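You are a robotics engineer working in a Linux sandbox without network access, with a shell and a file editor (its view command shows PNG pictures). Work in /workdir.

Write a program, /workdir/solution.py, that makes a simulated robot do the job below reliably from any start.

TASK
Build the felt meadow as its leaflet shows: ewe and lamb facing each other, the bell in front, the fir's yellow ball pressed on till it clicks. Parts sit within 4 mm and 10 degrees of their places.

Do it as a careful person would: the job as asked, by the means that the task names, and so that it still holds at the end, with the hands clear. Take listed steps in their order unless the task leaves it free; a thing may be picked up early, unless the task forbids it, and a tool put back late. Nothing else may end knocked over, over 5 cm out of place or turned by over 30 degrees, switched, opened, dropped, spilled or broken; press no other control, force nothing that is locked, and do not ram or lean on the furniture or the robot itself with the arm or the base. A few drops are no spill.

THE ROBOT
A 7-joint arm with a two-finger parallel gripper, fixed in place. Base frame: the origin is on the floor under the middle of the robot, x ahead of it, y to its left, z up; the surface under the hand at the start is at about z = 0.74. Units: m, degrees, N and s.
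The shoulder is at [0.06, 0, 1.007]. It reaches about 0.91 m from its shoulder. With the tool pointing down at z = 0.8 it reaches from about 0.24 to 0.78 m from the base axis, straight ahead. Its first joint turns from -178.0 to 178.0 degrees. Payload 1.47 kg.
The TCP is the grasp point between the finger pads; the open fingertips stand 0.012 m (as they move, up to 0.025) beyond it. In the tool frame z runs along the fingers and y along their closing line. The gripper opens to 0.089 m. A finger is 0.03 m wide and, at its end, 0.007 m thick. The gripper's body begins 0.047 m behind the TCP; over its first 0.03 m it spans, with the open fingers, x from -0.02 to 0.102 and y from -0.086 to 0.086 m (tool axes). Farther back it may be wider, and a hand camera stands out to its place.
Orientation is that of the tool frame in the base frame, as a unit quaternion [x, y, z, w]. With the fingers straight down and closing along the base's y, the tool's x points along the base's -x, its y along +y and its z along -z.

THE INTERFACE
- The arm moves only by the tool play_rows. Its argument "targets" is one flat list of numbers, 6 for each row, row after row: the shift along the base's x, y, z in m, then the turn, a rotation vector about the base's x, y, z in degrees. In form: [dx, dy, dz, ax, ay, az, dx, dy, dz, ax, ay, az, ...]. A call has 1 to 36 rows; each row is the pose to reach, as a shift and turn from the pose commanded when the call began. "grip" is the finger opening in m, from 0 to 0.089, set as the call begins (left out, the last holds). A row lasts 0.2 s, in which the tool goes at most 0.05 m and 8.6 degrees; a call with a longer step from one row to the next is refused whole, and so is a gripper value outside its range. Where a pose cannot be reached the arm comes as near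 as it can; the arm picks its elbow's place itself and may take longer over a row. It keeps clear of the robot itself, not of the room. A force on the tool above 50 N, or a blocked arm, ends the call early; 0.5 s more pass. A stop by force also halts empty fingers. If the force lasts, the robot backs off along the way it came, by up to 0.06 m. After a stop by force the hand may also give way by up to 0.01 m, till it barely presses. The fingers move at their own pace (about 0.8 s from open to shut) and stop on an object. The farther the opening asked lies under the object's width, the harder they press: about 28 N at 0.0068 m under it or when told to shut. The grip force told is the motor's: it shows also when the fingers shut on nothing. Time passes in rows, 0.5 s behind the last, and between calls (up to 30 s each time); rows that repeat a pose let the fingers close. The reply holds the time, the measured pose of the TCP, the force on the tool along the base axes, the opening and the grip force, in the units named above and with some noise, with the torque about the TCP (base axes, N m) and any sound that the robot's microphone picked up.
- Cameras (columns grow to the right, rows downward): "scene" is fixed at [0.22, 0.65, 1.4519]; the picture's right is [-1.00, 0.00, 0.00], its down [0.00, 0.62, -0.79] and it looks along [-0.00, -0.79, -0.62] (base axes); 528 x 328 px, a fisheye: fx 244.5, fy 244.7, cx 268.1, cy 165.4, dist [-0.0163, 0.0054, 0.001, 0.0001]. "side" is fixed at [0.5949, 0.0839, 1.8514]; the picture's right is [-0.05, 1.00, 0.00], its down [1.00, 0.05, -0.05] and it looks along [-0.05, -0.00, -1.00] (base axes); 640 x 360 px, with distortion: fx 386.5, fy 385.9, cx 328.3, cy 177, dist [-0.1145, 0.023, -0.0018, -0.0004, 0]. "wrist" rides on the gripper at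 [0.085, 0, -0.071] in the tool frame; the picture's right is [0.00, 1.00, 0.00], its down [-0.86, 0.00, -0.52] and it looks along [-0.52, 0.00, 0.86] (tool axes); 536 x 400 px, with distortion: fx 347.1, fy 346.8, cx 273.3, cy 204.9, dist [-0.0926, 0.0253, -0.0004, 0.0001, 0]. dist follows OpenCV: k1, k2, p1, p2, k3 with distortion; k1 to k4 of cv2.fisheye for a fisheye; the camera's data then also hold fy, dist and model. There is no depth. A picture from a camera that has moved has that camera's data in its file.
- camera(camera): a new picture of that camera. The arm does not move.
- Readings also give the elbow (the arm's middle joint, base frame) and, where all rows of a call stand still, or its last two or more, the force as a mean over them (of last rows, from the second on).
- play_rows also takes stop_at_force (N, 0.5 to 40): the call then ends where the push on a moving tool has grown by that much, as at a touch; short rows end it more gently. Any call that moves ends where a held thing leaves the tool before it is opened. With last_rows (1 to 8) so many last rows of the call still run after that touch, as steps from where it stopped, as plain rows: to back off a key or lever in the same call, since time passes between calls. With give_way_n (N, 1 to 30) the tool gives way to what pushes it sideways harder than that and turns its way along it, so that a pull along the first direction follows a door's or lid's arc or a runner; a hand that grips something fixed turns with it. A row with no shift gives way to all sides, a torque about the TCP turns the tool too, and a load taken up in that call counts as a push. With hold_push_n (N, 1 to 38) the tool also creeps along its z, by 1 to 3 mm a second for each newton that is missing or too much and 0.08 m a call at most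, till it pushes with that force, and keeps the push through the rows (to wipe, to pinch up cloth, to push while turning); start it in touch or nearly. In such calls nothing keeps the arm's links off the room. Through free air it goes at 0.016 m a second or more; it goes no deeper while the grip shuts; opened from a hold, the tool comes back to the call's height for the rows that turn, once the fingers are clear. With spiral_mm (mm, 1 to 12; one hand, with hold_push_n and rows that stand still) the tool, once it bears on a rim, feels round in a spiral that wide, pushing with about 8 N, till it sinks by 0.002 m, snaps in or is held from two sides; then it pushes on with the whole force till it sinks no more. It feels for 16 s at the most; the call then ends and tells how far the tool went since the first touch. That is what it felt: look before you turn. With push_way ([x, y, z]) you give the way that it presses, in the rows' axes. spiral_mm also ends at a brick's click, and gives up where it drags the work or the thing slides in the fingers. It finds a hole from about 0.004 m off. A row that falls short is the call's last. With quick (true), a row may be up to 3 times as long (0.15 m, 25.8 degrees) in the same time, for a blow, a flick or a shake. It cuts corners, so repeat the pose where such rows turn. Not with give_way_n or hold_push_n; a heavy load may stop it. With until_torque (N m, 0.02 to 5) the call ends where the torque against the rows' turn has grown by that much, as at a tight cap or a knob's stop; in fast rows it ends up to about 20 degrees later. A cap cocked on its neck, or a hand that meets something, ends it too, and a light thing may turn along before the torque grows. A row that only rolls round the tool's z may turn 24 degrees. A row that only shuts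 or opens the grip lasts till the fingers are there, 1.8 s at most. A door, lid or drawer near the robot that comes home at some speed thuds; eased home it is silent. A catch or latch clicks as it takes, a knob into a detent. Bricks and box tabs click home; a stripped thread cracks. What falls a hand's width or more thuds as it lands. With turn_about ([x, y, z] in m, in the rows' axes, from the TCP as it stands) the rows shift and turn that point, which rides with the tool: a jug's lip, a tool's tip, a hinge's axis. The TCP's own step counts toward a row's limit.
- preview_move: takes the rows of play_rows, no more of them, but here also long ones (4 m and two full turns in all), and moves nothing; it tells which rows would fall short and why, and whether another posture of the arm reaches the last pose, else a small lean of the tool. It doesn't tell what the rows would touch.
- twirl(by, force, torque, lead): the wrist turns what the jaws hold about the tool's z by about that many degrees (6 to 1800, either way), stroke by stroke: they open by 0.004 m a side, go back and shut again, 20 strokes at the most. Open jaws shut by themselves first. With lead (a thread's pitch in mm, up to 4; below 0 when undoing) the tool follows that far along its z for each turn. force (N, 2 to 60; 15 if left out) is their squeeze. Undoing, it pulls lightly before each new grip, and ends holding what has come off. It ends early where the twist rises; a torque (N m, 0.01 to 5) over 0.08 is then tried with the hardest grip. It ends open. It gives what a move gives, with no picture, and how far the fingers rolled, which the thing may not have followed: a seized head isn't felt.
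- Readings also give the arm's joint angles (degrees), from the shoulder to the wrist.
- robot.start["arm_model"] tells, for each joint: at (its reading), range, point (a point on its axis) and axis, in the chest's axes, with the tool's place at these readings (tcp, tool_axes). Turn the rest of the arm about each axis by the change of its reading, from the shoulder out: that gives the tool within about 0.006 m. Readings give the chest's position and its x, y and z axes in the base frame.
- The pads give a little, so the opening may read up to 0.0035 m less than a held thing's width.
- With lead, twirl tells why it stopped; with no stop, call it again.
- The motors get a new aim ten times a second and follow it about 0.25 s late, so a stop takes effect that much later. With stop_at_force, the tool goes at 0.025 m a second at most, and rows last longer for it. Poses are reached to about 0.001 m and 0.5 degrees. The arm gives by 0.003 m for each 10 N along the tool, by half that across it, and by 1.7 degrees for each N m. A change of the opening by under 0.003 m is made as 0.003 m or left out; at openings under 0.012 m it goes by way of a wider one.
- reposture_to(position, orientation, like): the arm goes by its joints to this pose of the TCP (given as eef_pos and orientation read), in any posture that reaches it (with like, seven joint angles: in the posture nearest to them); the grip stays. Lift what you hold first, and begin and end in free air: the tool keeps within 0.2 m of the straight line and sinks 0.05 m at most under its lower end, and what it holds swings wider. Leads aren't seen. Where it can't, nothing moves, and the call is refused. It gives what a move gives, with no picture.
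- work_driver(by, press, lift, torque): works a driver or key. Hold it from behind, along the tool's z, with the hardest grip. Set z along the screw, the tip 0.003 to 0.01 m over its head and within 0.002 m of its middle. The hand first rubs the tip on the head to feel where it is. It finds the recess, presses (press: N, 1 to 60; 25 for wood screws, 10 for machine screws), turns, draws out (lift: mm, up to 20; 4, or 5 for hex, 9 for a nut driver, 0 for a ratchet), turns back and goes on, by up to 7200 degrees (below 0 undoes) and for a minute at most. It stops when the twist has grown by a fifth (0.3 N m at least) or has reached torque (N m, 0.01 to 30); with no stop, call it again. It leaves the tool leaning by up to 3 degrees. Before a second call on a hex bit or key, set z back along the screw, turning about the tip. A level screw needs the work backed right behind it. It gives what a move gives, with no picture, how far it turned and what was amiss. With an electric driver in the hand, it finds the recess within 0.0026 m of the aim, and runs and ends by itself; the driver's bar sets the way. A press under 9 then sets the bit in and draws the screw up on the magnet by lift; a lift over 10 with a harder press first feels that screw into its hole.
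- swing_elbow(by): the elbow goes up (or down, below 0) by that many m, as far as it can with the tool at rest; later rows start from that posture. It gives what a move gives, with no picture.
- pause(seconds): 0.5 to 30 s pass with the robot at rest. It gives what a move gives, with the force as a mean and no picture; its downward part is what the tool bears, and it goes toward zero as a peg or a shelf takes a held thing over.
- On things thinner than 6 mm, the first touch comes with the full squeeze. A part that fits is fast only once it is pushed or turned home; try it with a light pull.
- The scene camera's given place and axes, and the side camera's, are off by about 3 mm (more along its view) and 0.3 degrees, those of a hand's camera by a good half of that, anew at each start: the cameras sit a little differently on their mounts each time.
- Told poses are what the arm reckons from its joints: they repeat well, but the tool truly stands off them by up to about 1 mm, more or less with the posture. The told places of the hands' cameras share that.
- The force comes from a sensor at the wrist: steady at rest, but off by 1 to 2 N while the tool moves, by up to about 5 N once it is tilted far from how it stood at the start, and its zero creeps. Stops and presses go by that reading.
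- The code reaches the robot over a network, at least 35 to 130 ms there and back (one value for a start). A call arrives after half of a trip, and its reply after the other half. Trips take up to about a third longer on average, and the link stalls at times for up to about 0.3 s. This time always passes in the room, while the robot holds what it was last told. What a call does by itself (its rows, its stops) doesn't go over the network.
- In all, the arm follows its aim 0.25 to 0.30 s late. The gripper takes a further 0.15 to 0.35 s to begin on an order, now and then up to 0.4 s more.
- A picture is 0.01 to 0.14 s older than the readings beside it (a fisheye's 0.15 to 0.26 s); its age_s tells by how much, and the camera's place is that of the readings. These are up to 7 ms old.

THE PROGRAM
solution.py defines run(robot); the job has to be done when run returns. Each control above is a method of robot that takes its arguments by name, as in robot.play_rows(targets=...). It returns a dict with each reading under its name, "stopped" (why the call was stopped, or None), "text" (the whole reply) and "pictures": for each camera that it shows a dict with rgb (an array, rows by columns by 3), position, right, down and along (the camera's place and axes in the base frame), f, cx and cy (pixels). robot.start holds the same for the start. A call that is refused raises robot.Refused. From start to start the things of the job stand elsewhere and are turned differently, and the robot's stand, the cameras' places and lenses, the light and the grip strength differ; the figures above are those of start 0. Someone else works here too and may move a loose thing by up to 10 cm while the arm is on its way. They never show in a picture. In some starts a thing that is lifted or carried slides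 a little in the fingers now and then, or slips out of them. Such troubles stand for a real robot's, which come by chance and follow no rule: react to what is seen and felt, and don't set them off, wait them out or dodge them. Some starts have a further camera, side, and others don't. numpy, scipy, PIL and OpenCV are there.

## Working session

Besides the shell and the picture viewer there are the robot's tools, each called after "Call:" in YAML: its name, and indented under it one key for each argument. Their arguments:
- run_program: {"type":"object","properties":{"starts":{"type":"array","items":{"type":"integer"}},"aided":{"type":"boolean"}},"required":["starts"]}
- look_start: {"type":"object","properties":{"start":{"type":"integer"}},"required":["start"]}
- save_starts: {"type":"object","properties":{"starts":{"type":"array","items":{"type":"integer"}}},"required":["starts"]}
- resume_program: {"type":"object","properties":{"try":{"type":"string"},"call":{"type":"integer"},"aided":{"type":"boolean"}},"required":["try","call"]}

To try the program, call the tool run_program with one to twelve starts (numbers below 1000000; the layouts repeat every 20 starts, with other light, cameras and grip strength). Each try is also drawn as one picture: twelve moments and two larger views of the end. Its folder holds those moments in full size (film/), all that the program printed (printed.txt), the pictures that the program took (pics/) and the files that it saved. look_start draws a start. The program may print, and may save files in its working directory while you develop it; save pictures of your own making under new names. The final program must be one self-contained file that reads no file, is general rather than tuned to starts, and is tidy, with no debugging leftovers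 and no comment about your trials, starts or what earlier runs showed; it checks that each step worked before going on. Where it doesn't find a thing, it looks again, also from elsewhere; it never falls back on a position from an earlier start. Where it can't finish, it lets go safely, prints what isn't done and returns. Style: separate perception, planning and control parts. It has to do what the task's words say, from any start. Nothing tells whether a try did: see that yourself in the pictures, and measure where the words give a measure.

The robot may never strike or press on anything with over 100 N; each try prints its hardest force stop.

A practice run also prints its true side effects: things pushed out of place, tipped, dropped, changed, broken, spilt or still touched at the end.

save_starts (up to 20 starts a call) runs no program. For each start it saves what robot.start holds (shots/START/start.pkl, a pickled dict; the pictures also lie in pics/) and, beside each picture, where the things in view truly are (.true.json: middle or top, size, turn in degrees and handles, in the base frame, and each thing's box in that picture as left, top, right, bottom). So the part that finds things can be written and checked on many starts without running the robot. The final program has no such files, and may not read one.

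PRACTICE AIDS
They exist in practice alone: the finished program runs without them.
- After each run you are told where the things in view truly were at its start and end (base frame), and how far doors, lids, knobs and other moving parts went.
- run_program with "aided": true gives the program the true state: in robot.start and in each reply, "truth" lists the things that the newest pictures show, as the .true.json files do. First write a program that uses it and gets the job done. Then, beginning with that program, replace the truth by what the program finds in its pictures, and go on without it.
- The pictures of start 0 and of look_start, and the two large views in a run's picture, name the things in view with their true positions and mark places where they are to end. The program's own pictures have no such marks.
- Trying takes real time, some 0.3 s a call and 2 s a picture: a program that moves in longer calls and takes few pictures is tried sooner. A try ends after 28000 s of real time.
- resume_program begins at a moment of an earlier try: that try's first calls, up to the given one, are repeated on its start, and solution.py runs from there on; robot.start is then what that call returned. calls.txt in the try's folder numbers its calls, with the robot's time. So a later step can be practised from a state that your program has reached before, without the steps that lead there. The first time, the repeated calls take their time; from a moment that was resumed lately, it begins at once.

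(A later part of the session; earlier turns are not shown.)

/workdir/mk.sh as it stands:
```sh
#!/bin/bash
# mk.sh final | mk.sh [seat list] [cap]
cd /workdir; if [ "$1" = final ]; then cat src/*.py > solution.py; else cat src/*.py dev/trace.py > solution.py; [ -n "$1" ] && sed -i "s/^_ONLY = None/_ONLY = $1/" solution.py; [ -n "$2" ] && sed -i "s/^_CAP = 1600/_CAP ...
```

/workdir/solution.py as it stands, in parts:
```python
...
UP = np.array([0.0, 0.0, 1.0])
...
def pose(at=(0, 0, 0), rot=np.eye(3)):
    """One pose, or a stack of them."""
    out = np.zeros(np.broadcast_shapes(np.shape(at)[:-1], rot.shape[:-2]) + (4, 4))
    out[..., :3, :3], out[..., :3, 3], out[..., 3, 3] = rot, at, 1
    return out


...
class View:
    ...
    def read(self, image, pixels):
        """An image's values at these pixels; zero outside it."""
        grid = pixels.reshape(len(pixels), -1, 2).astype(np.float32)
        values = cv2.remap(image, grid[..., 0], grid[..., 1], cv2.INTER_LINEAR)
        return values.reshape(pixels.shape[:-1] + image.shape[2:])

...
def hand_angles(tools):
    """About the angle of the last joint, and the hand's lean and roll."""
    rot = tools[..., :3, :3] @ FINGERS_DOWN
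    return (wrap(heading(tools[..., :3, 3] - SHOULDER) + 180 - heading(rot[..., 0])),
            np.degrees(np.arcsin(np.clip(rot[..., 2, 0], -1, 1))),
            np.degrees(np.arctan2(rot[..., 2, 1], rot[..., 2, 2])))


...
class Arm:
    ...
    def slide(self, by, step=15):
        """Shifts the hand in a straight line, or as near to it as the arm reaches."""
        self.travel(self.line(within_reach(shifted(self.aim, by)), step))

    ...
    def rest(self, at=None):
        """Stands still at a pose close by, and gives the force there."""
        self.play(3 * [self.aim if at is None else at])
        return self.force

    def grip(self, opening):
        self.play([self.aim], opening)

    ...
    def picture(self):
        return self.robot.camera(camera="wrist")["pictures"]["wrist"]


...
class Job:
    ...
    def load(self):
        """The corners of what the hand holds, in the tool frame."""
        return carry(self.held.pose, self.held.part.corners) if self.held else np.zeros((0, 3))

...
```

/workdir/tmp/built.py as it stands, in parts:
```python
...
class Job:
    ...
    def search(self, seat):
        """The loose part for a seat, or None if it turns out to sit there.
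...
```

View /workdir/tmp/a.png

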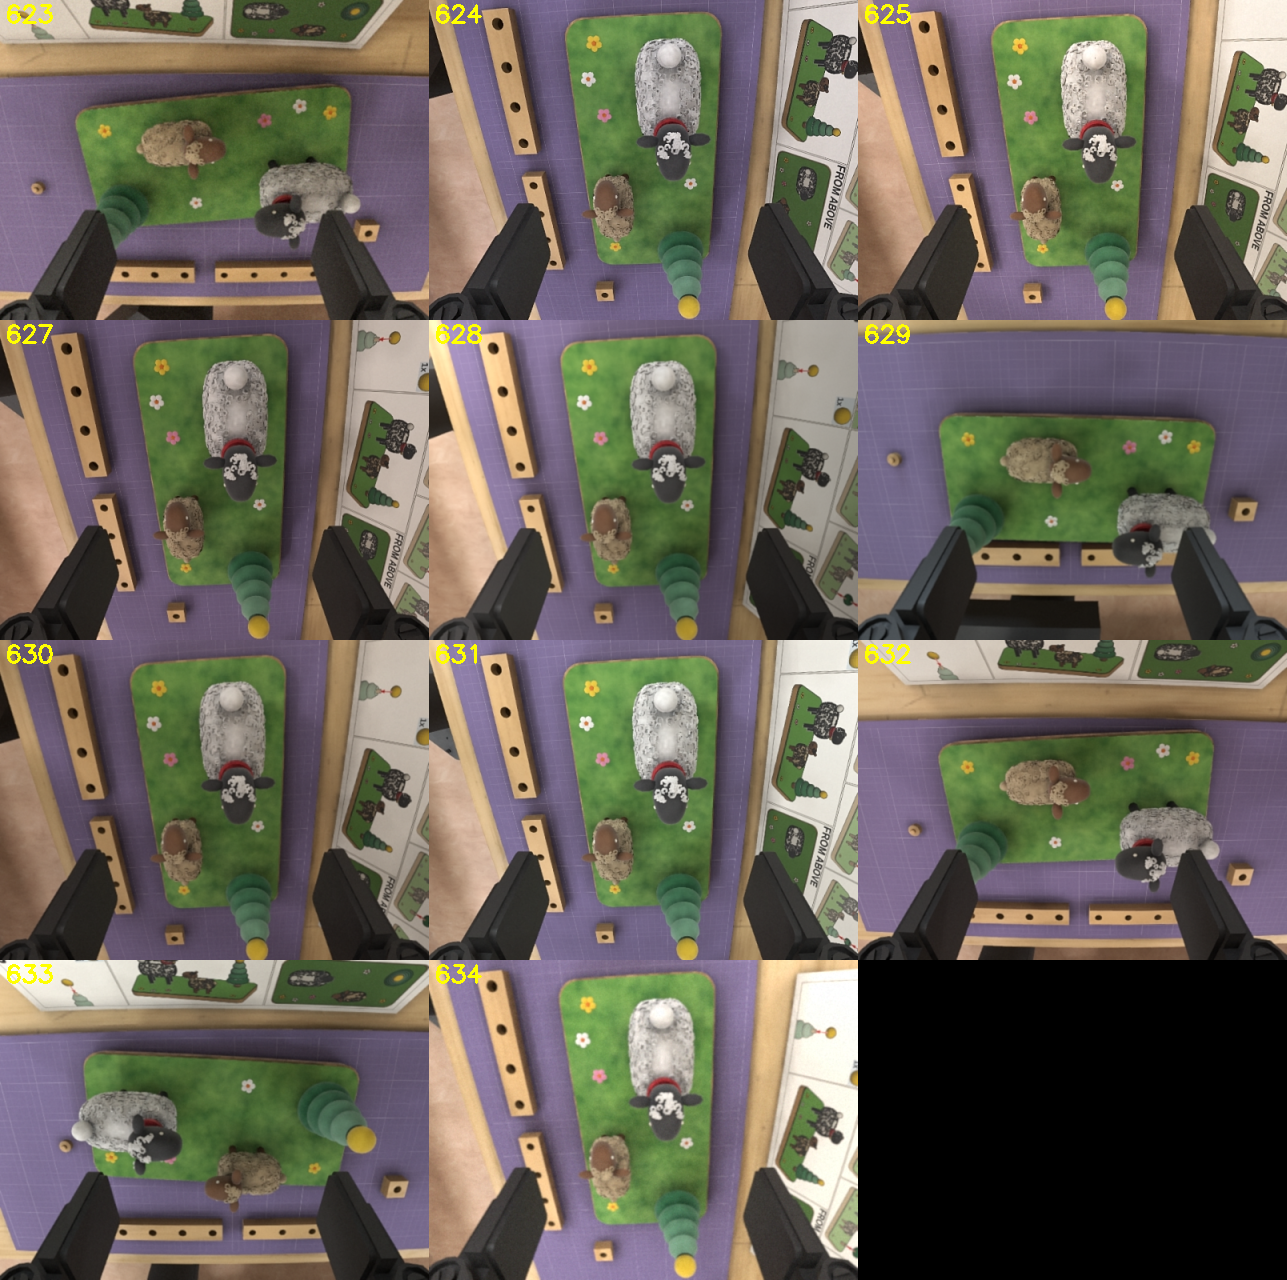

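```bash
cd /workdir && python - <<'E'
import glob, json, cv2, numpy as np
ims=[]
for s in (629,632):
    fs=sorted(glob.glob(f'runs/067_start{s}/pics/*_wrist.png'), key=lambda f:int(f.split('/')[-1].split('_')[0]))
    for f in fs[-4:]:
        im=cv2.resize(cv2.imread(f),None,fx=.6,fy=.6,interpolation=cv2.INTER_AREA)
        cv2.putText(im,f'{s} '+f.split('/')[-1][:3],(5,22),0,.7,(0,255,255),2); ims.append(im)
for n in ('258','261','273','275'):
    im=cv2.resize(cv2.imread(f'runs/067_start626/pics/{n}_wrist.png'),None,fx=.6,fy=.6,interpolation=cv2.INTER_AREA)
    cv2.putText(im,f'626 {n}',(5,22),0,.7,(0,255,255),2); ims.append(im)
cv2.imwrite('tmp/a.png',np.vstack([np.hstack(ims[i:i+4]) for i in (0,4,8)]))
E
cat dev/resume.py; cat dev/trace.py
```

```text
# resume.py RUN n codefile [cap]: solution.py that restores the scene of picture n and runs the code (job, arm, scene)
import sys,pickle,base64,glob,re
run,n,code=sys.argv[1],int(sys.argv[2]),sys.argv[3]
r=pickle.load(open(f'/workdir/runs/{run}/v{n:03d}.pkl','rb')); 
import numpy as np
st=dict(tone=r['tone'].tolist(),mount=r['mount'].tolist(),things=[(a,b.tolist()) for a,b in r['things']],seated=r['seated'],held=r['held'] and (r['held'][0],r['held'][1].tolist(),r['held'][2]))
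src=''.join(open(f).read() for f in sorted(glob.glob('/workdir/src/*.py')))+open('/workdir/dev/trace.py').read()
if len(sys.argv)>4: src=src.replace('_CAP = 1600',f'_CAP = {sys.argv[4]}')
model=pickle.load(open('/workdir/shots/1/start.pkl','rb'))['arm_model']
body=open(code).read() if code!='-' else 'job.go_on()'
src+=f'''
_ST={st!r}
_BODY={body!r}
def _run0(robot):
    robot.start.setdefault('arm_model',{model!r}); job=Job(robot); arm,scene=job.arm,job.scene; P={{p.name:p for p in [BOARD,SLAB]+[s.part for s in SEATS]}}
    T=[Thing(P[a],np.array(b)) for a,b in _ST['things']]; scene.tone,scene.mount=np.array(_ST['tone']),np.array(_ST['mount'])
    scene.things=[t for t in T if t.part not in (BOARD,SLAB)]; scene.lay_out(*[t for t in T if t.part in (BOARD,SLAB)]); scene.seated={{SEATS[i]:T[k] for i,k in _ST['seated'].items()}}
    job.done=set(scene.seated)
    if _ST['held']: job.held=Thing(P[_ST['held'][0]],np.array(_ST['held'][1])); job.hold=job.held.part.holds[_ST['held'][2]]
    exec(_BODY,globals()|dict(job=job,arm=arm,scene=scene,robot=robot))
'''
open('/workdir/solution.py','w').write(src)
m=re.search(rf'c(\d+)\]\s+v{n} ',open(f'/workdir/runs/{run}/log.txt').read()); print('picture call',m and m[1])


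# ---- development tracing (not part of the final program)
import sys, pickle, time, traceback, zlib
np.set_printoptions(precision=1, suppress=True, linewidth=200)
_T = dict(n=0, t=0.0, calls=0, truth={}, job=None, cpu=time.process_time(), m=None)
_CAP = 1600
_ONLY = None
if _ONLY:
    _miss0 = Job.missing
    Job.missing = lambda self: [s for s in _miss0(self) if SEATS.index(s) in _ONLY]
    Job.review = lambda self: None
_hi = lambda part, hold: part.holds.index(hold) if hold in part.holds else -1
class _Cap(BaseException): pass
def _log(*a): print(f"[{_T['t']:.0f}s c{_T['calls']}]", *a, flush=True)
def _truth(r):
    t = r.get('truth')
    if t: _T['truth'] = t if isinstance(t, list) else t.get('things', [])
_read0 = Arm._read
def _read(self, reply):
    _read0(self, reply); _T['t'] = reply['time']; _T['reply'] = {k: v for k, v in reply.items() if k not in ('pictures', 'truth')}
    if 'heard' in reply.get('text', ''): _log('   HEARD', reply['text'].partition('heard')[2][:60].split('\n')[0])
    if reply.get('stopped') and 'as much as' not in reply['stopped']: _log('   STOP', reply['stopped'][:90], self.pose[:3, 3], self.force, [f.name for f in traceback.extract_stack()[-9:-2] if f.name[0] not in '_g'])
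    if reply.get('stopped') and 'as much as' in reply['stopped'] and "row's line" not in reply['stopped']: _log('   OFFLINE', reply['stopped'][-60:])
    if _T['t'] > _CAP: raise _Cap()
Arm._read = _read
_play0 = Arm.play
def _play(self, poses, *a, **k):
    _T['calls'] += (len(poses) + 35) // 36
    return _play0(self, poses, *a, **k)
Arm.play = _play
def _picture(self):
    r = self.robot.camera(camera='wrist'); _T['calls'] += 1; _T['n'] += 1; _truth(r); j = _T['job']; sc = j.scene
    p = dict(r['pictures']['wrist']); p['jpg'] = cv2.imencode('.png', p.pop('rgb'))[1]
    pickle.dump(dict(picture=p, state=_T['reply'], truth=_T['truth'], tone=sc.tone, mount=sc.mount, where=[f.name for f in traceback.extract_stack()[-7:-1]],
                     things=[(t.part.name, t.pose) for t in sc.others()], seated={SEATS.index(s): sc.others().index(t) for s, t in sc.seated.items()},
                     held=j.held and (j.held.part.name, j.held.pose, _hi(j.held.part, j.hold))), open(f"v{_T['n']:03d}.pkl", 'wb'))
    return r['pictures']['wrist']
Arm.picture = _picture
def _wrap(cls, name, show):
    f = getattr(cls, name); static = isinstance(cls.__dict__[name], staticmethod)
    def g(self, *a, **k):
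        pre = [x.pose.copy() if isinstance(x, Thing) else self.base(x).pose.copy() if isinstance(x, Seat) and cls is Scene else None for x in a]
        out = f(*a, **k) if static else f(self, *a, **k); s = show(self, a, out, pre)
        if s: _log(s)
        return out
    setattr(cls, name, g)
_match0 = match
def match(thing, views, others):
    m = _match0(thing, views, others); _T.setdefault('ms', []).append((thing, m)); del _T['ms'][:-3]; return m
_m = lambda m: f"m{m.seen:.2f}/{m.fill:.2f}/{m.edge:.2f}"
def _d(a, b, part, R=np.eye(3), at=None):
    at = part.middle if at is None else at
    return f"d{(carry(b, at) - carry(a, at)) @ R} r{swing(a, b) @ R}"
_N = {'black leg':BLACK_LEG,'brown leg':BROWN_LEG,'ewe body':EWE,'lamb body':LAMB,'ewe head':EWE_HEAD,'lamb head':LAMB_HEAD,'bell collar':COLLAR,'tail pompom':POMPOM,'felt top ball':BALL,'largest fir tier':TIERS[0],'large fir tier':TIERS[1],'small fir tier':TIERS[2],'smallest fir tier':TIERS[3],'fir trunk':TRUNK}
def _vs(thing, tool=np.eye(4)):
    c = carry(thing.pose, (thing.part.corners.min(0) + thing.part.corners.max(0)) / 2)
    T = [t for t in _T['truth'] if _N.get(t['name']) is thing.part]
    if not T: return ''
    t = min(T, key=lambda t: np.linalg.norm(np.array(t['centre']) * 1000 - c))
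    return f"TRUE{(np.array(t['centre']) * 1000 - c) @ tool[:3, :3]} tilt{t.get('tilt')}" + ('' if thing.part.round else f" yaw{wrap(t['yaw'] - heading(thing.pose[:3, 0])):.0f}")
def _seated(s, a, o, p):
    goal = s.base(a[0]).pose @ a[0].at; t, m = max(_T['ms'], key=lambda pair: pair[1].score - 0.01 * gap(pair[0].pose, goal))
    return f"  v{_T['n']} seated {a[0].part.name} {'NONE' if o is None else 'ok'} {_d(goal, t.pose, t.part)} {_m(m)} {_vs(Thing(a[0].part, goal))}"
_wrap(Scene, 'take_stock', lambda s, a, o, p: 'stock ' + '; '.join(f"{t.part.name[:7]} {carry(inverse(s.board.pose), t.middle)[:2].round().astype(int)} t{t.tilt:.0f}" for t in s.things if not s.on_stand(t)) + f" | on stands {sum(s.on_stand(t) for t in s.things)} mount {s.mount[:3,3]}")
_wrap(Scene, 'update', lambda s, a, o, p: f"  v{_T['n']} update {a[0].part.name} {o} d{a[0].middle - carry(p[0], a[0].part.middle)} tilt{a[0].tilt:.0f} " + ' '.join(_m(_match0(a[0], [v], s.others(a[0]))) for v in a[1][-2:]) + ' ' + _vs(a[0]))
_wrap(Scene, 'fit_held', lambda s, a, o, p: f"  v{_T['n']} held {_d(p[0], o.pose, a[0].part, a[2].tool[:3,:3], a[1].at)} {_m(_match0(o, [a[2]], []))} {_vs(o, a[2].tool)}")
_wrap(Scene, 'fit_base', lambda s, a, o, p: f"  v{_T['n']} base {'' if o else 'NONE'} {_d(p[0], _T['ms'][-1][0].pose, a[0].base, at=np.add(a[0].at[:3,3], UP*a[0].depth))} {_m(_T['ms'][-1][1])}")
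_wrap(Scene, 'fit_seated', _seated)
_wrap(Job, 'take', lambda s, a, o, p: f"TAKE {a[0].part.name} h{_hi(a[0].part, a[1].hold)} at{carry(a[1].held, a[1].hold.at)} ang{np.array(hand_angles(a[1].tool))} w{s.arm.opening:.1f} gf{s.arm.squeeze} {_T.get('park')}")
_wrap(Job, 'unwind', lambda s, a, o, p: f'UNWOUND {s.arm.joints.round()}')
_wrap(Job, 'park', lambda s, a, o, p: "PARKED")
_wrap(Job, 'survey', lambda s, a, o, p: "SURVEYED")
_wrap(Job, 'review', lambda s, a, o, p: f"REVIEWED {[x.part.name for x in s.missing()]}")
_wrap(Job, 'press', lambda s, a, o, p: f"  PRESSED {a[0].part.name} click {s.arm.clicked}")
_wrap(Arm, 'holds', lambda s, a, o, p: '' if o else f"  NOHOLD w{s.opening:.1f} gf{s.squeeze} for {a[0].width}")
_feel0 = Arm.feel
def _feel(self, goal, force, step=5):
    o = _feel0(self, goal, force, step)
    if o: _T.setdefault('touch', []).append(round(float(self.pose[2, 3] - goal[2, 3]), 1))
    return o
Arm.feel = _feel
_ins0 = Job.insert
def _ins(self, seat, placing):
    _T['touch'] = []; o = _ins0(self, seat, placing)
    _log(f"  insert {o} short{placing.short:.1f} T{_T['touch']} ang{np.array(hand_angles(self.arm.pose))} F{self.arm.force}"); return o
Job.insert = _ins
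_rest0 = Arm.rest
def _rest(self, at=None):
    o = _rest0(self, at); _T.setdefault('touch', []).append(round(float(o[2]), 1)); return o
Arm.rest = _rest
_ease0 = Job.ease_on
def _ease(self, seat, placing):
    _T['touch'] = []; o = _ease0(self, seat, placing)
    _log(f"  ease {o} short{placing.short:.1f} F{_T['touch']} lean{self.scene.base(seat).pose[:2, 2] * 127} w{self.arm.opening:.1f}"); return o
Job.ease_on = _ease
_DROP = None
_travel0 = Arm.travel
def _travel(self, rows, opening=None):
    j = _T['job']; rng = _T.setdefault('rng', np.random.default_rng(int(self.robot.start['pictures']['wrist']['rgb'].astype(int).sum()) if 'wrist' in self.robot.start['pictures'] else 0))
    if _DROP and j.held and len(rows) > 5 and traceback.extract_stack()[-2].name == 'go' and j.missing():
        k = SEATS.index(j.missing()[0]); seen = _T.setdefault('dropped', set())
        if k not in seen and (seen.add(k) or rng.random() < _DROP.get(k, _DROP.get('all', 0))):
            i = int(rng.integers(0, len(rows) - 3))
            if i: self.play(rows[:i])
            with suppress(Dropped): self.play(rows[i:i + 5], min(self.opening + 14, 88))
            self.aim = self.pose; _log('DROP', j.held.part.name, i, len(rows), carry(inverse(j.scene.board.pose), self.pose[:3, 3]))
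            raise Dropped('dropped on purpose')
    return _travel0(self, rows, opening)
Arm.travel = _travel
_wrap(Job, 'sweep', lambda s, a, o, p: "DRAGGED")
_wrap(Job, 'choose', lambda s, a, o, p: _T.__setitem__('park', '' if o[1] is None else f"park{angle_between(o[1].goals[0][:3, 2], UP):.0f}/{len(o[1].goals)}"))
_init0 = Job.__init__
def _init(self, robot): _T['job'] = self; _init0(self, robot)
Job.__init__ = _init
_tr0 = Trouble.__init__
def _tr(self, *a): _tr0(self, *a); _log('   raise', str(a[0])[:70], [f.name for f in traceback.extract_stack()[-7:-1] if f.name[0] != '_' and f.name != 'g'])
Trouble.__init__ = _tr
_run0 = run
def run(robot):
    out = sys.stdout; sys.stdout = open('log.txt', 'w'); _truth(robot.start)
    try: _run0(robot)
    except _Cap: print('Stopped: CAP')
    except Exception: traceback.print_exc(file=sys.stdout)
    _log('END cpu', round(time.process_time() - _T['cpu'])); sys.stdout.flush(); sys.stdout = out
    print(''.join(l for l in open('log.txt') if l.startswith(('Trouble', 'Stopped', 'Not done', 'The meadow')) or 'Error' in l or 'END' in l)[-700:])
```

View /workdir/tmp/a.png

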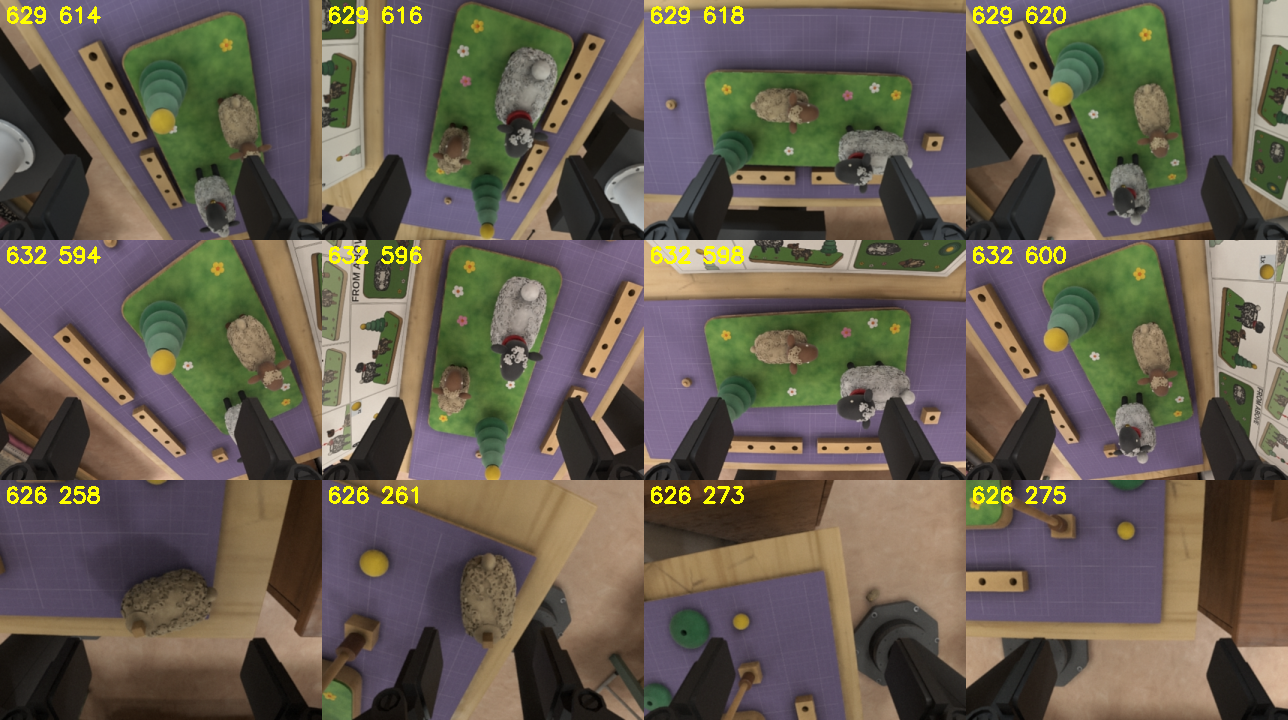

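```bash
cd /workdir && cp solution.py tmp/final_a.py && mkdir -p tmp/src_a && cp src/*.py tmp/src_a/ && cat > dev/slip.py <<'E'
# slip.py ASK : solution.py that grips (ASK mm) and lifts as Job.take does, then looks
import sys,glob,pickle
src=''.join(open(f).read() for f in sorted(glob.glob('/workdir/src/*.py')))
model=pickle.load(open('/workdir/shots/1/start.pkl','rb'))['arm_model']
src+=f'''
def run(robot):
    np.set_printoptions(precision=1, suppress=True)
    robot.start.setdefault('arm_model',{model!r}); arm=Arm(robot)
    def say(w): print(w, arm.pose[:3,3], np.array(hand_angles(arm.pose)), 'w', round(arm.opening,1), 'gf', arm.squeeze, arm.force)
    say('start')
    try:
        {sys.argv[1]}
    except Trouble as t: print('TROUBLE', t)
    say('after'); arm.rest(); say('rest'); arm.picture(); arm.slide(UP*120,30); arm.grip(88); arm.picture()
'''
open('/workdir/solution.py','w').write(src)
E
python dev/slip.py "arm.grip(0); say('grip'); arm.picture(); arm.slide(UP*18,6)"; sed -n 226,237p runs/067_start626/calls.txt
```

```text
226 369.8 s camera
227 372.5 s play_rows
228 374.3 s play_rows
229 376.2 s play_rows
230 377.6 s play_rows
231 379.6 s play_rows
232 381.3 s play_rows
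233 382.5 s play_rows
234 383.8 s play_rows
235 385.7 s play_rows
236 387.6 s play_rows
237 387.7 s camera
```

Call:
resume_program:
  try: "067_start626"
  call: 231

```text
start 626: the program ran to its end; ended at 388 s after 8 calls; force stops 0; side effects: fm lamb on the floor; picture: runs/068_start626/film.png
truly, at the start (base frame, m): meadow slab middle [0.495, 0.311, 0.761], turned -45.0 degrees; black leg middle [0.275, 0.319, 0.779], turned -45.0 degrees; black leg middle [0.306, 0.288, 0.779], turned -45.0 degrees; black leg middle [0.337, 0.257, 0.779], turned -45.0 degrees; black leg middle [0.368, 0.226, 0.779], turned -45.0 degrees; ewe body middle [0.35, 0.555, 0.785], turned -37.0 degrees; ewe head middle [0.179, 0.475, 0.763], turned -14.0 degrees; bell collar middle [0.329, 0.457, 0.76], turned -35.0 degrees; tail pompom middle [0.297, 0.413, 0.757], turned 4.0 degrees; brown leg middle [0.409, 0.185, 0.774], turned -45.0 degrees; brown leg middle [0.44, 0.154, 0.774], turned -45.0 degrees; brown leg middle [0.472, 0.123, 0.774], turned -45.0 degrees; brown leg middle [0.503, 0.091, 0.774], turned -45.0 degrees; lamb body middle [0.594, -0.044, 0.775], turned 156.0 degrees; lamb head middle [0.272, 0.621, 0.757], turned -72.0 degrees; fir trunk middle [0.601, 0.092, 0.816], turned -45.0 degrees
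truly, at the end (base frame, m): meadow slab middle [0.495, 0.311, 0.761], turned -45.0 degrees; black leg middle [0.42, 0.395, 0.785], turned -60.0 degrees; black leg middle [0.439, 0.415, 0.785], turned -45.0 degrees; black leg middle [0.452, 0.363, 0.785], turned -45.0 degrees; black leg middle [0.471, 0.382, 0.785], turned -30.0 degrees; ewe body middle [0.446, 0.389, 0.838], turned -45.0 degrees; ewe head middle [0.179, 0.475, 0.763], turned -14.0 degrees; bell collar middle [0.329, 0.457, 0.76], turned -35.0 degrees; tail pompom middle [0.297, 0.413, 0.757], turned 4.0 degrees; brown leg middle [0.472, 0.263, 0.78], turned -47.0 degrees; brown leg middle [0.486, 0.278, 0.78], turned 1.0 degrees; brown leg middle [0.496, 0.239, 0.78], turned -30.0 degrees; brown leg middle [0.511, 0.253, 0.78], turned -30.0 degrees; lamb body middle [0.27, -0.037, 0.021], turned -90.0 degrees; lamb head middle [0.273, 0.622, 0.757], turned -72.0 degrees; fir trunk middle [0.601, 0.092, 0.816], turned -45.0 degrees
start [591.  -42.6 782.2] [19.9  0.2 -0.2] w 40.0 gf 26.4 [-0.7  0.2  0.7]
grip [591.1 -42.6 782.2] [19.8  0.1 -0.3] w 40.0 gf 26.6 [-0.6  0.3  2.2]
after [590.6 -43.3 799.9] [19.7  0.  -0.2] w 39.2 gf 26.2 [-0.2  0.3 -0.7]
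rest [590.6 -43.3 799.9] [19.7  0.  -0.2] w 39.2 gf 26.5 [-0.2  0.1 -0.6]
```

```bash
cd /workdir && python - <<'E'
import glob,re
rows=[]
for f in sorted(glob.glob('runs/0[2-6]*_start*/log.txt')):
    L=open(f).read().split('\n')
    for i,l in enumerate(L):
        if 'STOP' in l and 'left the tool' in l and 'ease_shut' not in l and 'keeps' not in l:
            take=[x for x in L[:i] if ' TAKE ' in x]
            t=take[-1] if take else ''
            nxt=[x for x in L[i:i+14] if 'update' in x]
            m=re.search(r'row (\d+).*one \[([^\]]*)\]',l)
            print(f.split('/')[1], l.split(']')[0][1:], 'row',m and m[1], m and m[2], l[-45:], '|', t[:42], '|', (nxt[0].split('update')[1][:50] if nxt else '-'))
E
```

```text
022_start10 437s c303 row 1 230.7 442.4 780.6 ] ['fill', 'step', 'take', 'slide', 'travel'] | [380s c261] TAKE tail pompom h0 at[-4.   0 |  tail pompom True d[-0.7 -0.7 -2. ] tilt0 m1.00/0.
022_start10 439s c304 row 3 230.8 441.9 805.  , 'fill', 'free_the_hand', 'slide', 'travel'] | [380s c261] TAKE tail pompom h0 at[-4.   0 |  tail pompom True d[-0.7 -0.7 -2. ] tilt0 m1.00/0.
022_start10 460s c319 row 3 228.8 441.7 794.3 ] ['fill', 'step', 'take', 'slide', 'travel'] | [380s c261] TAKE tail pompom h0 at[-4.   0 |  tail pompom True d[-0.4 -0.4 -1.3] tilt0 m1.00/0.
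022_start10 496s c345 row 4 234.7 437.2 795.1 ] ['fill', 'step', 'take', 'slide', 'travel'] | [380s c261] TAKE tail pompom h0 at[-4.   0 |  tail pompom True d[-0.5 -0.4 -2.7] tilt0 m1.00/0.
022_start10 520s c359 row 1 231.  434.6 778.8 .3 0.4 0.1] ['build', 'fill', 'step', 'take'] | [380s c261] TAKE tail pompom h0 at[-4.   0 | -
022_start3 787s c514 row 4 397.7 286.2 819.  ] ['fill', 'step', 'take', 'slide', 'travel'] | [704s c461] TAKE yellow ball h0 at[-4.   0 |  yellow ball True d[-0.2 -1.  -1.2] tilt0 m1.00/1.
023_start0 314s c160 row 3 388.1  94.9 794.5 n', 'build', 'fill', 'free_the_hand', 'feel'] | [305s c155] TAKE yellow ball h0 at[11.5  0 |  yellow ball False d[ 0.7 -1.4  0.3] tilt147 m0.30
029_start14 808s c38 row 3 669.9 186.2 911.4 .3  0.2  0.4] ['<module>', 'run', '<module>'] |  | -
033_start101 527s c323 row None None 2] ['fill', 'step', 'put', 'sight', 'travel'] | [524s c322] TAKE lamb's head h0 at[11.5  0 |  lamb's head True d[-0.  -0.2  0. ] tilt0 m0.98/0.
033_start101 845s c505 row 1 739.8 -22.3 775.3 3] [-1.  -0.8  0.6] ['take', 'holds', 'rest'] | [802s c479] TAKE smallest tier h0 at[ 0.   | ']
033_start108 785s c434 row 1 308.3 292.4 793.3  -0.2 -0.3] ['build', 'fill', 'step', 'take'] | [742s c412] TAKE tail pompom h0 at[ 8.   0 |  tail pompom False d[-0.5  0.7 -0.2] tilt137 m1.00
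033_start113 768s c484 row 5 721.  188.3 887.5  ] ['fill', 'step', 'put', 'sight', 'travel'] | [766s c483] TAKE yellow ball h0 at[ 4.   0 |  yellow ball False d[-0.1  0.3 -0.1] tilt167 m1.00
033_start113 931s c568 row 1 398.5 413.2 777.6   0.1 -0.2] ['build', 'fill', 'step', 'take'] | [891s c548] TAKE yellow ball h0 at[-4.   0 |  yellow ball False d[ -2.6 -46.3  -0. ] tilt0 m1.0
033_start113 1049s c632 row 7 675.8 231.3 906.9 7] ['fill', 'step', 'put', 'sight', 'travel'] | [1047s c631] TAKE yellow ball h0 at[ 4.    |  yellow ball False d[-5.1 -7.7 -0.9] tilt168 m1.00
033_start116 851s c518 row 1 661.   77.1 775.3  -0.2  0.1] ['build', 'fill', 'step', 'take'] | [808s c492] TAKE smallest tier h0 at[ 0.   | ']
033_start118 360s c234 row 6 566.2 -40.3 861.3 8] ['fill', 'step', 'put', 'sight', 'travel'] | [358s c233] TAKE lamb's body h0 at[ 0.   0 |  lamb's body True d[-0.3  0.1  0.1] tilt0 m0.97/0.
033_start118 392s c252 row 5 547.8 -20.3 860.9 5] ['fill', 'step', 'put', 'sight', 'travel'] | [390s c251] TAKE lamb's body h0 at[ 0.   0 |  lamb's body True d[0.1 0.1 0.1] tilt0 m0.97/0.96/
033_start118 845s c521 row 3 677.1 -61.3 789.9 ] ['fill', 'step', 'take', 'slide', 'travel'] | [803s c495] TAKE smallest tier h0 at[ 0.   |  yellow ball False d[ 0.1 -0.   0. ] tilt0 m1.00/0
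034_start101 845s c3 row 1 739.7 -21.3 775.2 .9] ['<module>', 'run', '<module>', 'series'] |  | -
034_start101 873s c21 row 1 739.7 -21.2 775.3 .6 -0.9  0.7] ['<module>', 'run', '<module>'] |  | -
034_start101 903s c41 row 1 739.7 -21.2 775.3 .6 -0.9  0.7] ['<module>', 'run', '<module>'] |  | -
034_start101 932s c61 row 1 739.8 -21.2 775.4 .8] ['<module>', 'run', '<module>', 'series'] |  | -
038_start121 47s c28 row 4 345.9 247.9 829.4 ] ['fill', 'step', 'take', 'slide', 'travel'] |  |  black leg True d[-0.4  0.2 -0. ] tilt0 m0.90/0.90
038_start128 414s c265 row 9 481.8 141.5 862.9  ] ['fill', 'step', 'put', 'sight', 'travel'] | [411s c264] TAKE lamb's body h0 at[ 0.   0 |  lamb's body True d[-0.5 -1.2 -4.1] tilt105 m0.91/
042_start200 1513s c919 row 3 672.4 116.2 913.8 -0.5  1.5] ['step', 'put', 'ease_on', 'rest'] | [1504s c913] TAKE yellow ball h0 at[ 0.    |  yellow ball True d[-0.8 -2.2 -0. ] tilt0 m1.00/0.
042_start211 798s c479 row 8 269.5 446.2 916.5 5] [0.9 1.5 0.2] ['park', 'unwind', 'travel'] | [795s c478] TAKE ewe's head h0 at[-11.5    |  ewe's head True d[-0.5  0.4 -0. ] tilt164 m0.96/0
052_start221 1181s c676 row 5 667.1 145.2 922.1  0.4  0.1] ['step', 'put', 'sight', 'travel'] | [1179s c675] TAKE largest tier h0 at[ 0.   |  largest tier True d[-0.5 -0.2  0.4] tilt20 m1.00/
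052_start225 532s c302 row 4 513.4 155.9 822.3 0.4 -0.2] ['step', 'take', 'slide', 'travel'] | [502s c281] TAKE brown leg h0 at[ 0.   0.  |  brown leg True d[ 0.2 -0.2 -0. ] tilt1 m0.88/0.92
052_start228 582s c362 row 4 474.6 154.1 866.5 -0.1  0.1] ['step', 'put', 'sight', 'travel'] | [580s c361] TAKE lamb's body h0 at[ 0.   0 |  lamb's body True d[ 0.5 -0.6  2.1] tilt106 m1.00/
058_start422 407s c264 row 1 328.3 459.2 795.7  0.  -0.2] ['step', 'put', 'sight', 'travel'] | [406s c263] TAKE tail pompom h0 at[ 0.   0 |  tail pompom True d[-0.3  0.3  0. ] tilt0 m1.00/0.
058_start461 888s c542 row 7 654.2 154.9 930.3  0.5 -0.2] ['step', 'put', 'sight', 'travel'] | [886s c541] TAKE small tier h0 at[ 0.  0.  |  small tier True d[ 0.4  1.6 -2.4] tilt178 m1.00/0
058_start461 1217s c709 row 6 684.7 124.7 909.2  0.9 -0.4] ['step', 'put', 'sight', 'travel'] | [1215s c708] TAKE yellow ball h0 at[ 0.    |  yellow ball True d[0.2 0.9 0. ] tilt0 m1.00/0.96/
059_start225 198s c114 row 6 542.7 263.4 859.4  0.5 -0.3] ['step', 'put', 'sight', 'travel'] | [196s c113] TAKE brown leg h0 at[ 0.   0.  |  brown leg True d[ 0.1 -0.1 -0. ] tilt0 m0.99/0.91
059_start225 483s c290 row 5 474.  436.1 896.8  0.4 -0.1] ['step', 'put', 'sight', 'travel'] | [481s c289] TAKE tail pompom h0 at[ 0.   0 |  tail pompom True d[-0.5 -0.  -0. ] tilt0 m1.00/0.
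059_start225 1018s c586 row None None ] [-0.3 -2.1  1.6] ['step', 'park', 'travel'] | [998s c584] TAKE small tier h0 at[-4.  0.  |  small tier True d[-0.1 -0.3  0.1] tilt127 m1.00/0
059_start601 514s c326 row None None  0.1  0.8] ['step', 'put', 'sight', 'travel'] | [512s c325] TAKE lamb's head h0 at[11.5  0 | ']
059_start605 292s c188 row 1 577.1  92.8 822.8 -0.5  0.1] ['step', 'put', 'sight', 'travel'] | [291s c187] TAKE brown leg h0 at[-4.   0.  |  brown leg True d[-0.3  0.1  0. ] tilt1 m0.89/0.87
059_start610 185s c114 row 6 436.5 228.  858.1 4 0.1 0. ] ['step', 'put', 'sight', 'travel'] | [183s c113] TAKE brown leg h0 at[ 0.   0.  |  brown leg True d[-0.5 -0.2 -1.3] tilt15 m0.90/0.8
062_start601 514s c0 row None None 2 870. ] [-0.4  0.1  0.8] ['<module>', 'run'] |  | -
063_start601 521s c8 row 1 312.7 340.2 858.8 .3  0.5  0.3] ['<module>', 'run', '<module>'] |  | -
064_start601 512s c12 row None None  0.   0.2] ['step', 'put', 'sight', 'travel'] | [510s c11] TAKE lamb's head h1 at[11.5  0. | ']
066_start615 491s c314 row None None -0.2 -0.1] ['step', 'put', 'sight', 'travel'] | [488s c313] TAKE ewe's head h1 at[-0.   0. |  ewe's head True d[ 0.1  0.1 -0. ] tilt168 m0.94/0
066_start622 427s c266 row None None   0.2  3.3] ['step', 'put', 'insert', 'feel'] | [419s c261] TAKE tail pompom h0 at[ 0.   0 |  tail pompom True d[-0.2 -0.2  1.3] tilt0 m1.00/0.
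```

```bash
cd /workdir && ./mk.sh final && md5sum solution.py tmp/final_a.py
```

```text
2205 solution.py
87daec9cb56bb68a21bdb38dadf27c0b  solution.py
87daec9cb56bb68a21bdb38dadf27c0b  tmp/final_a.py
```

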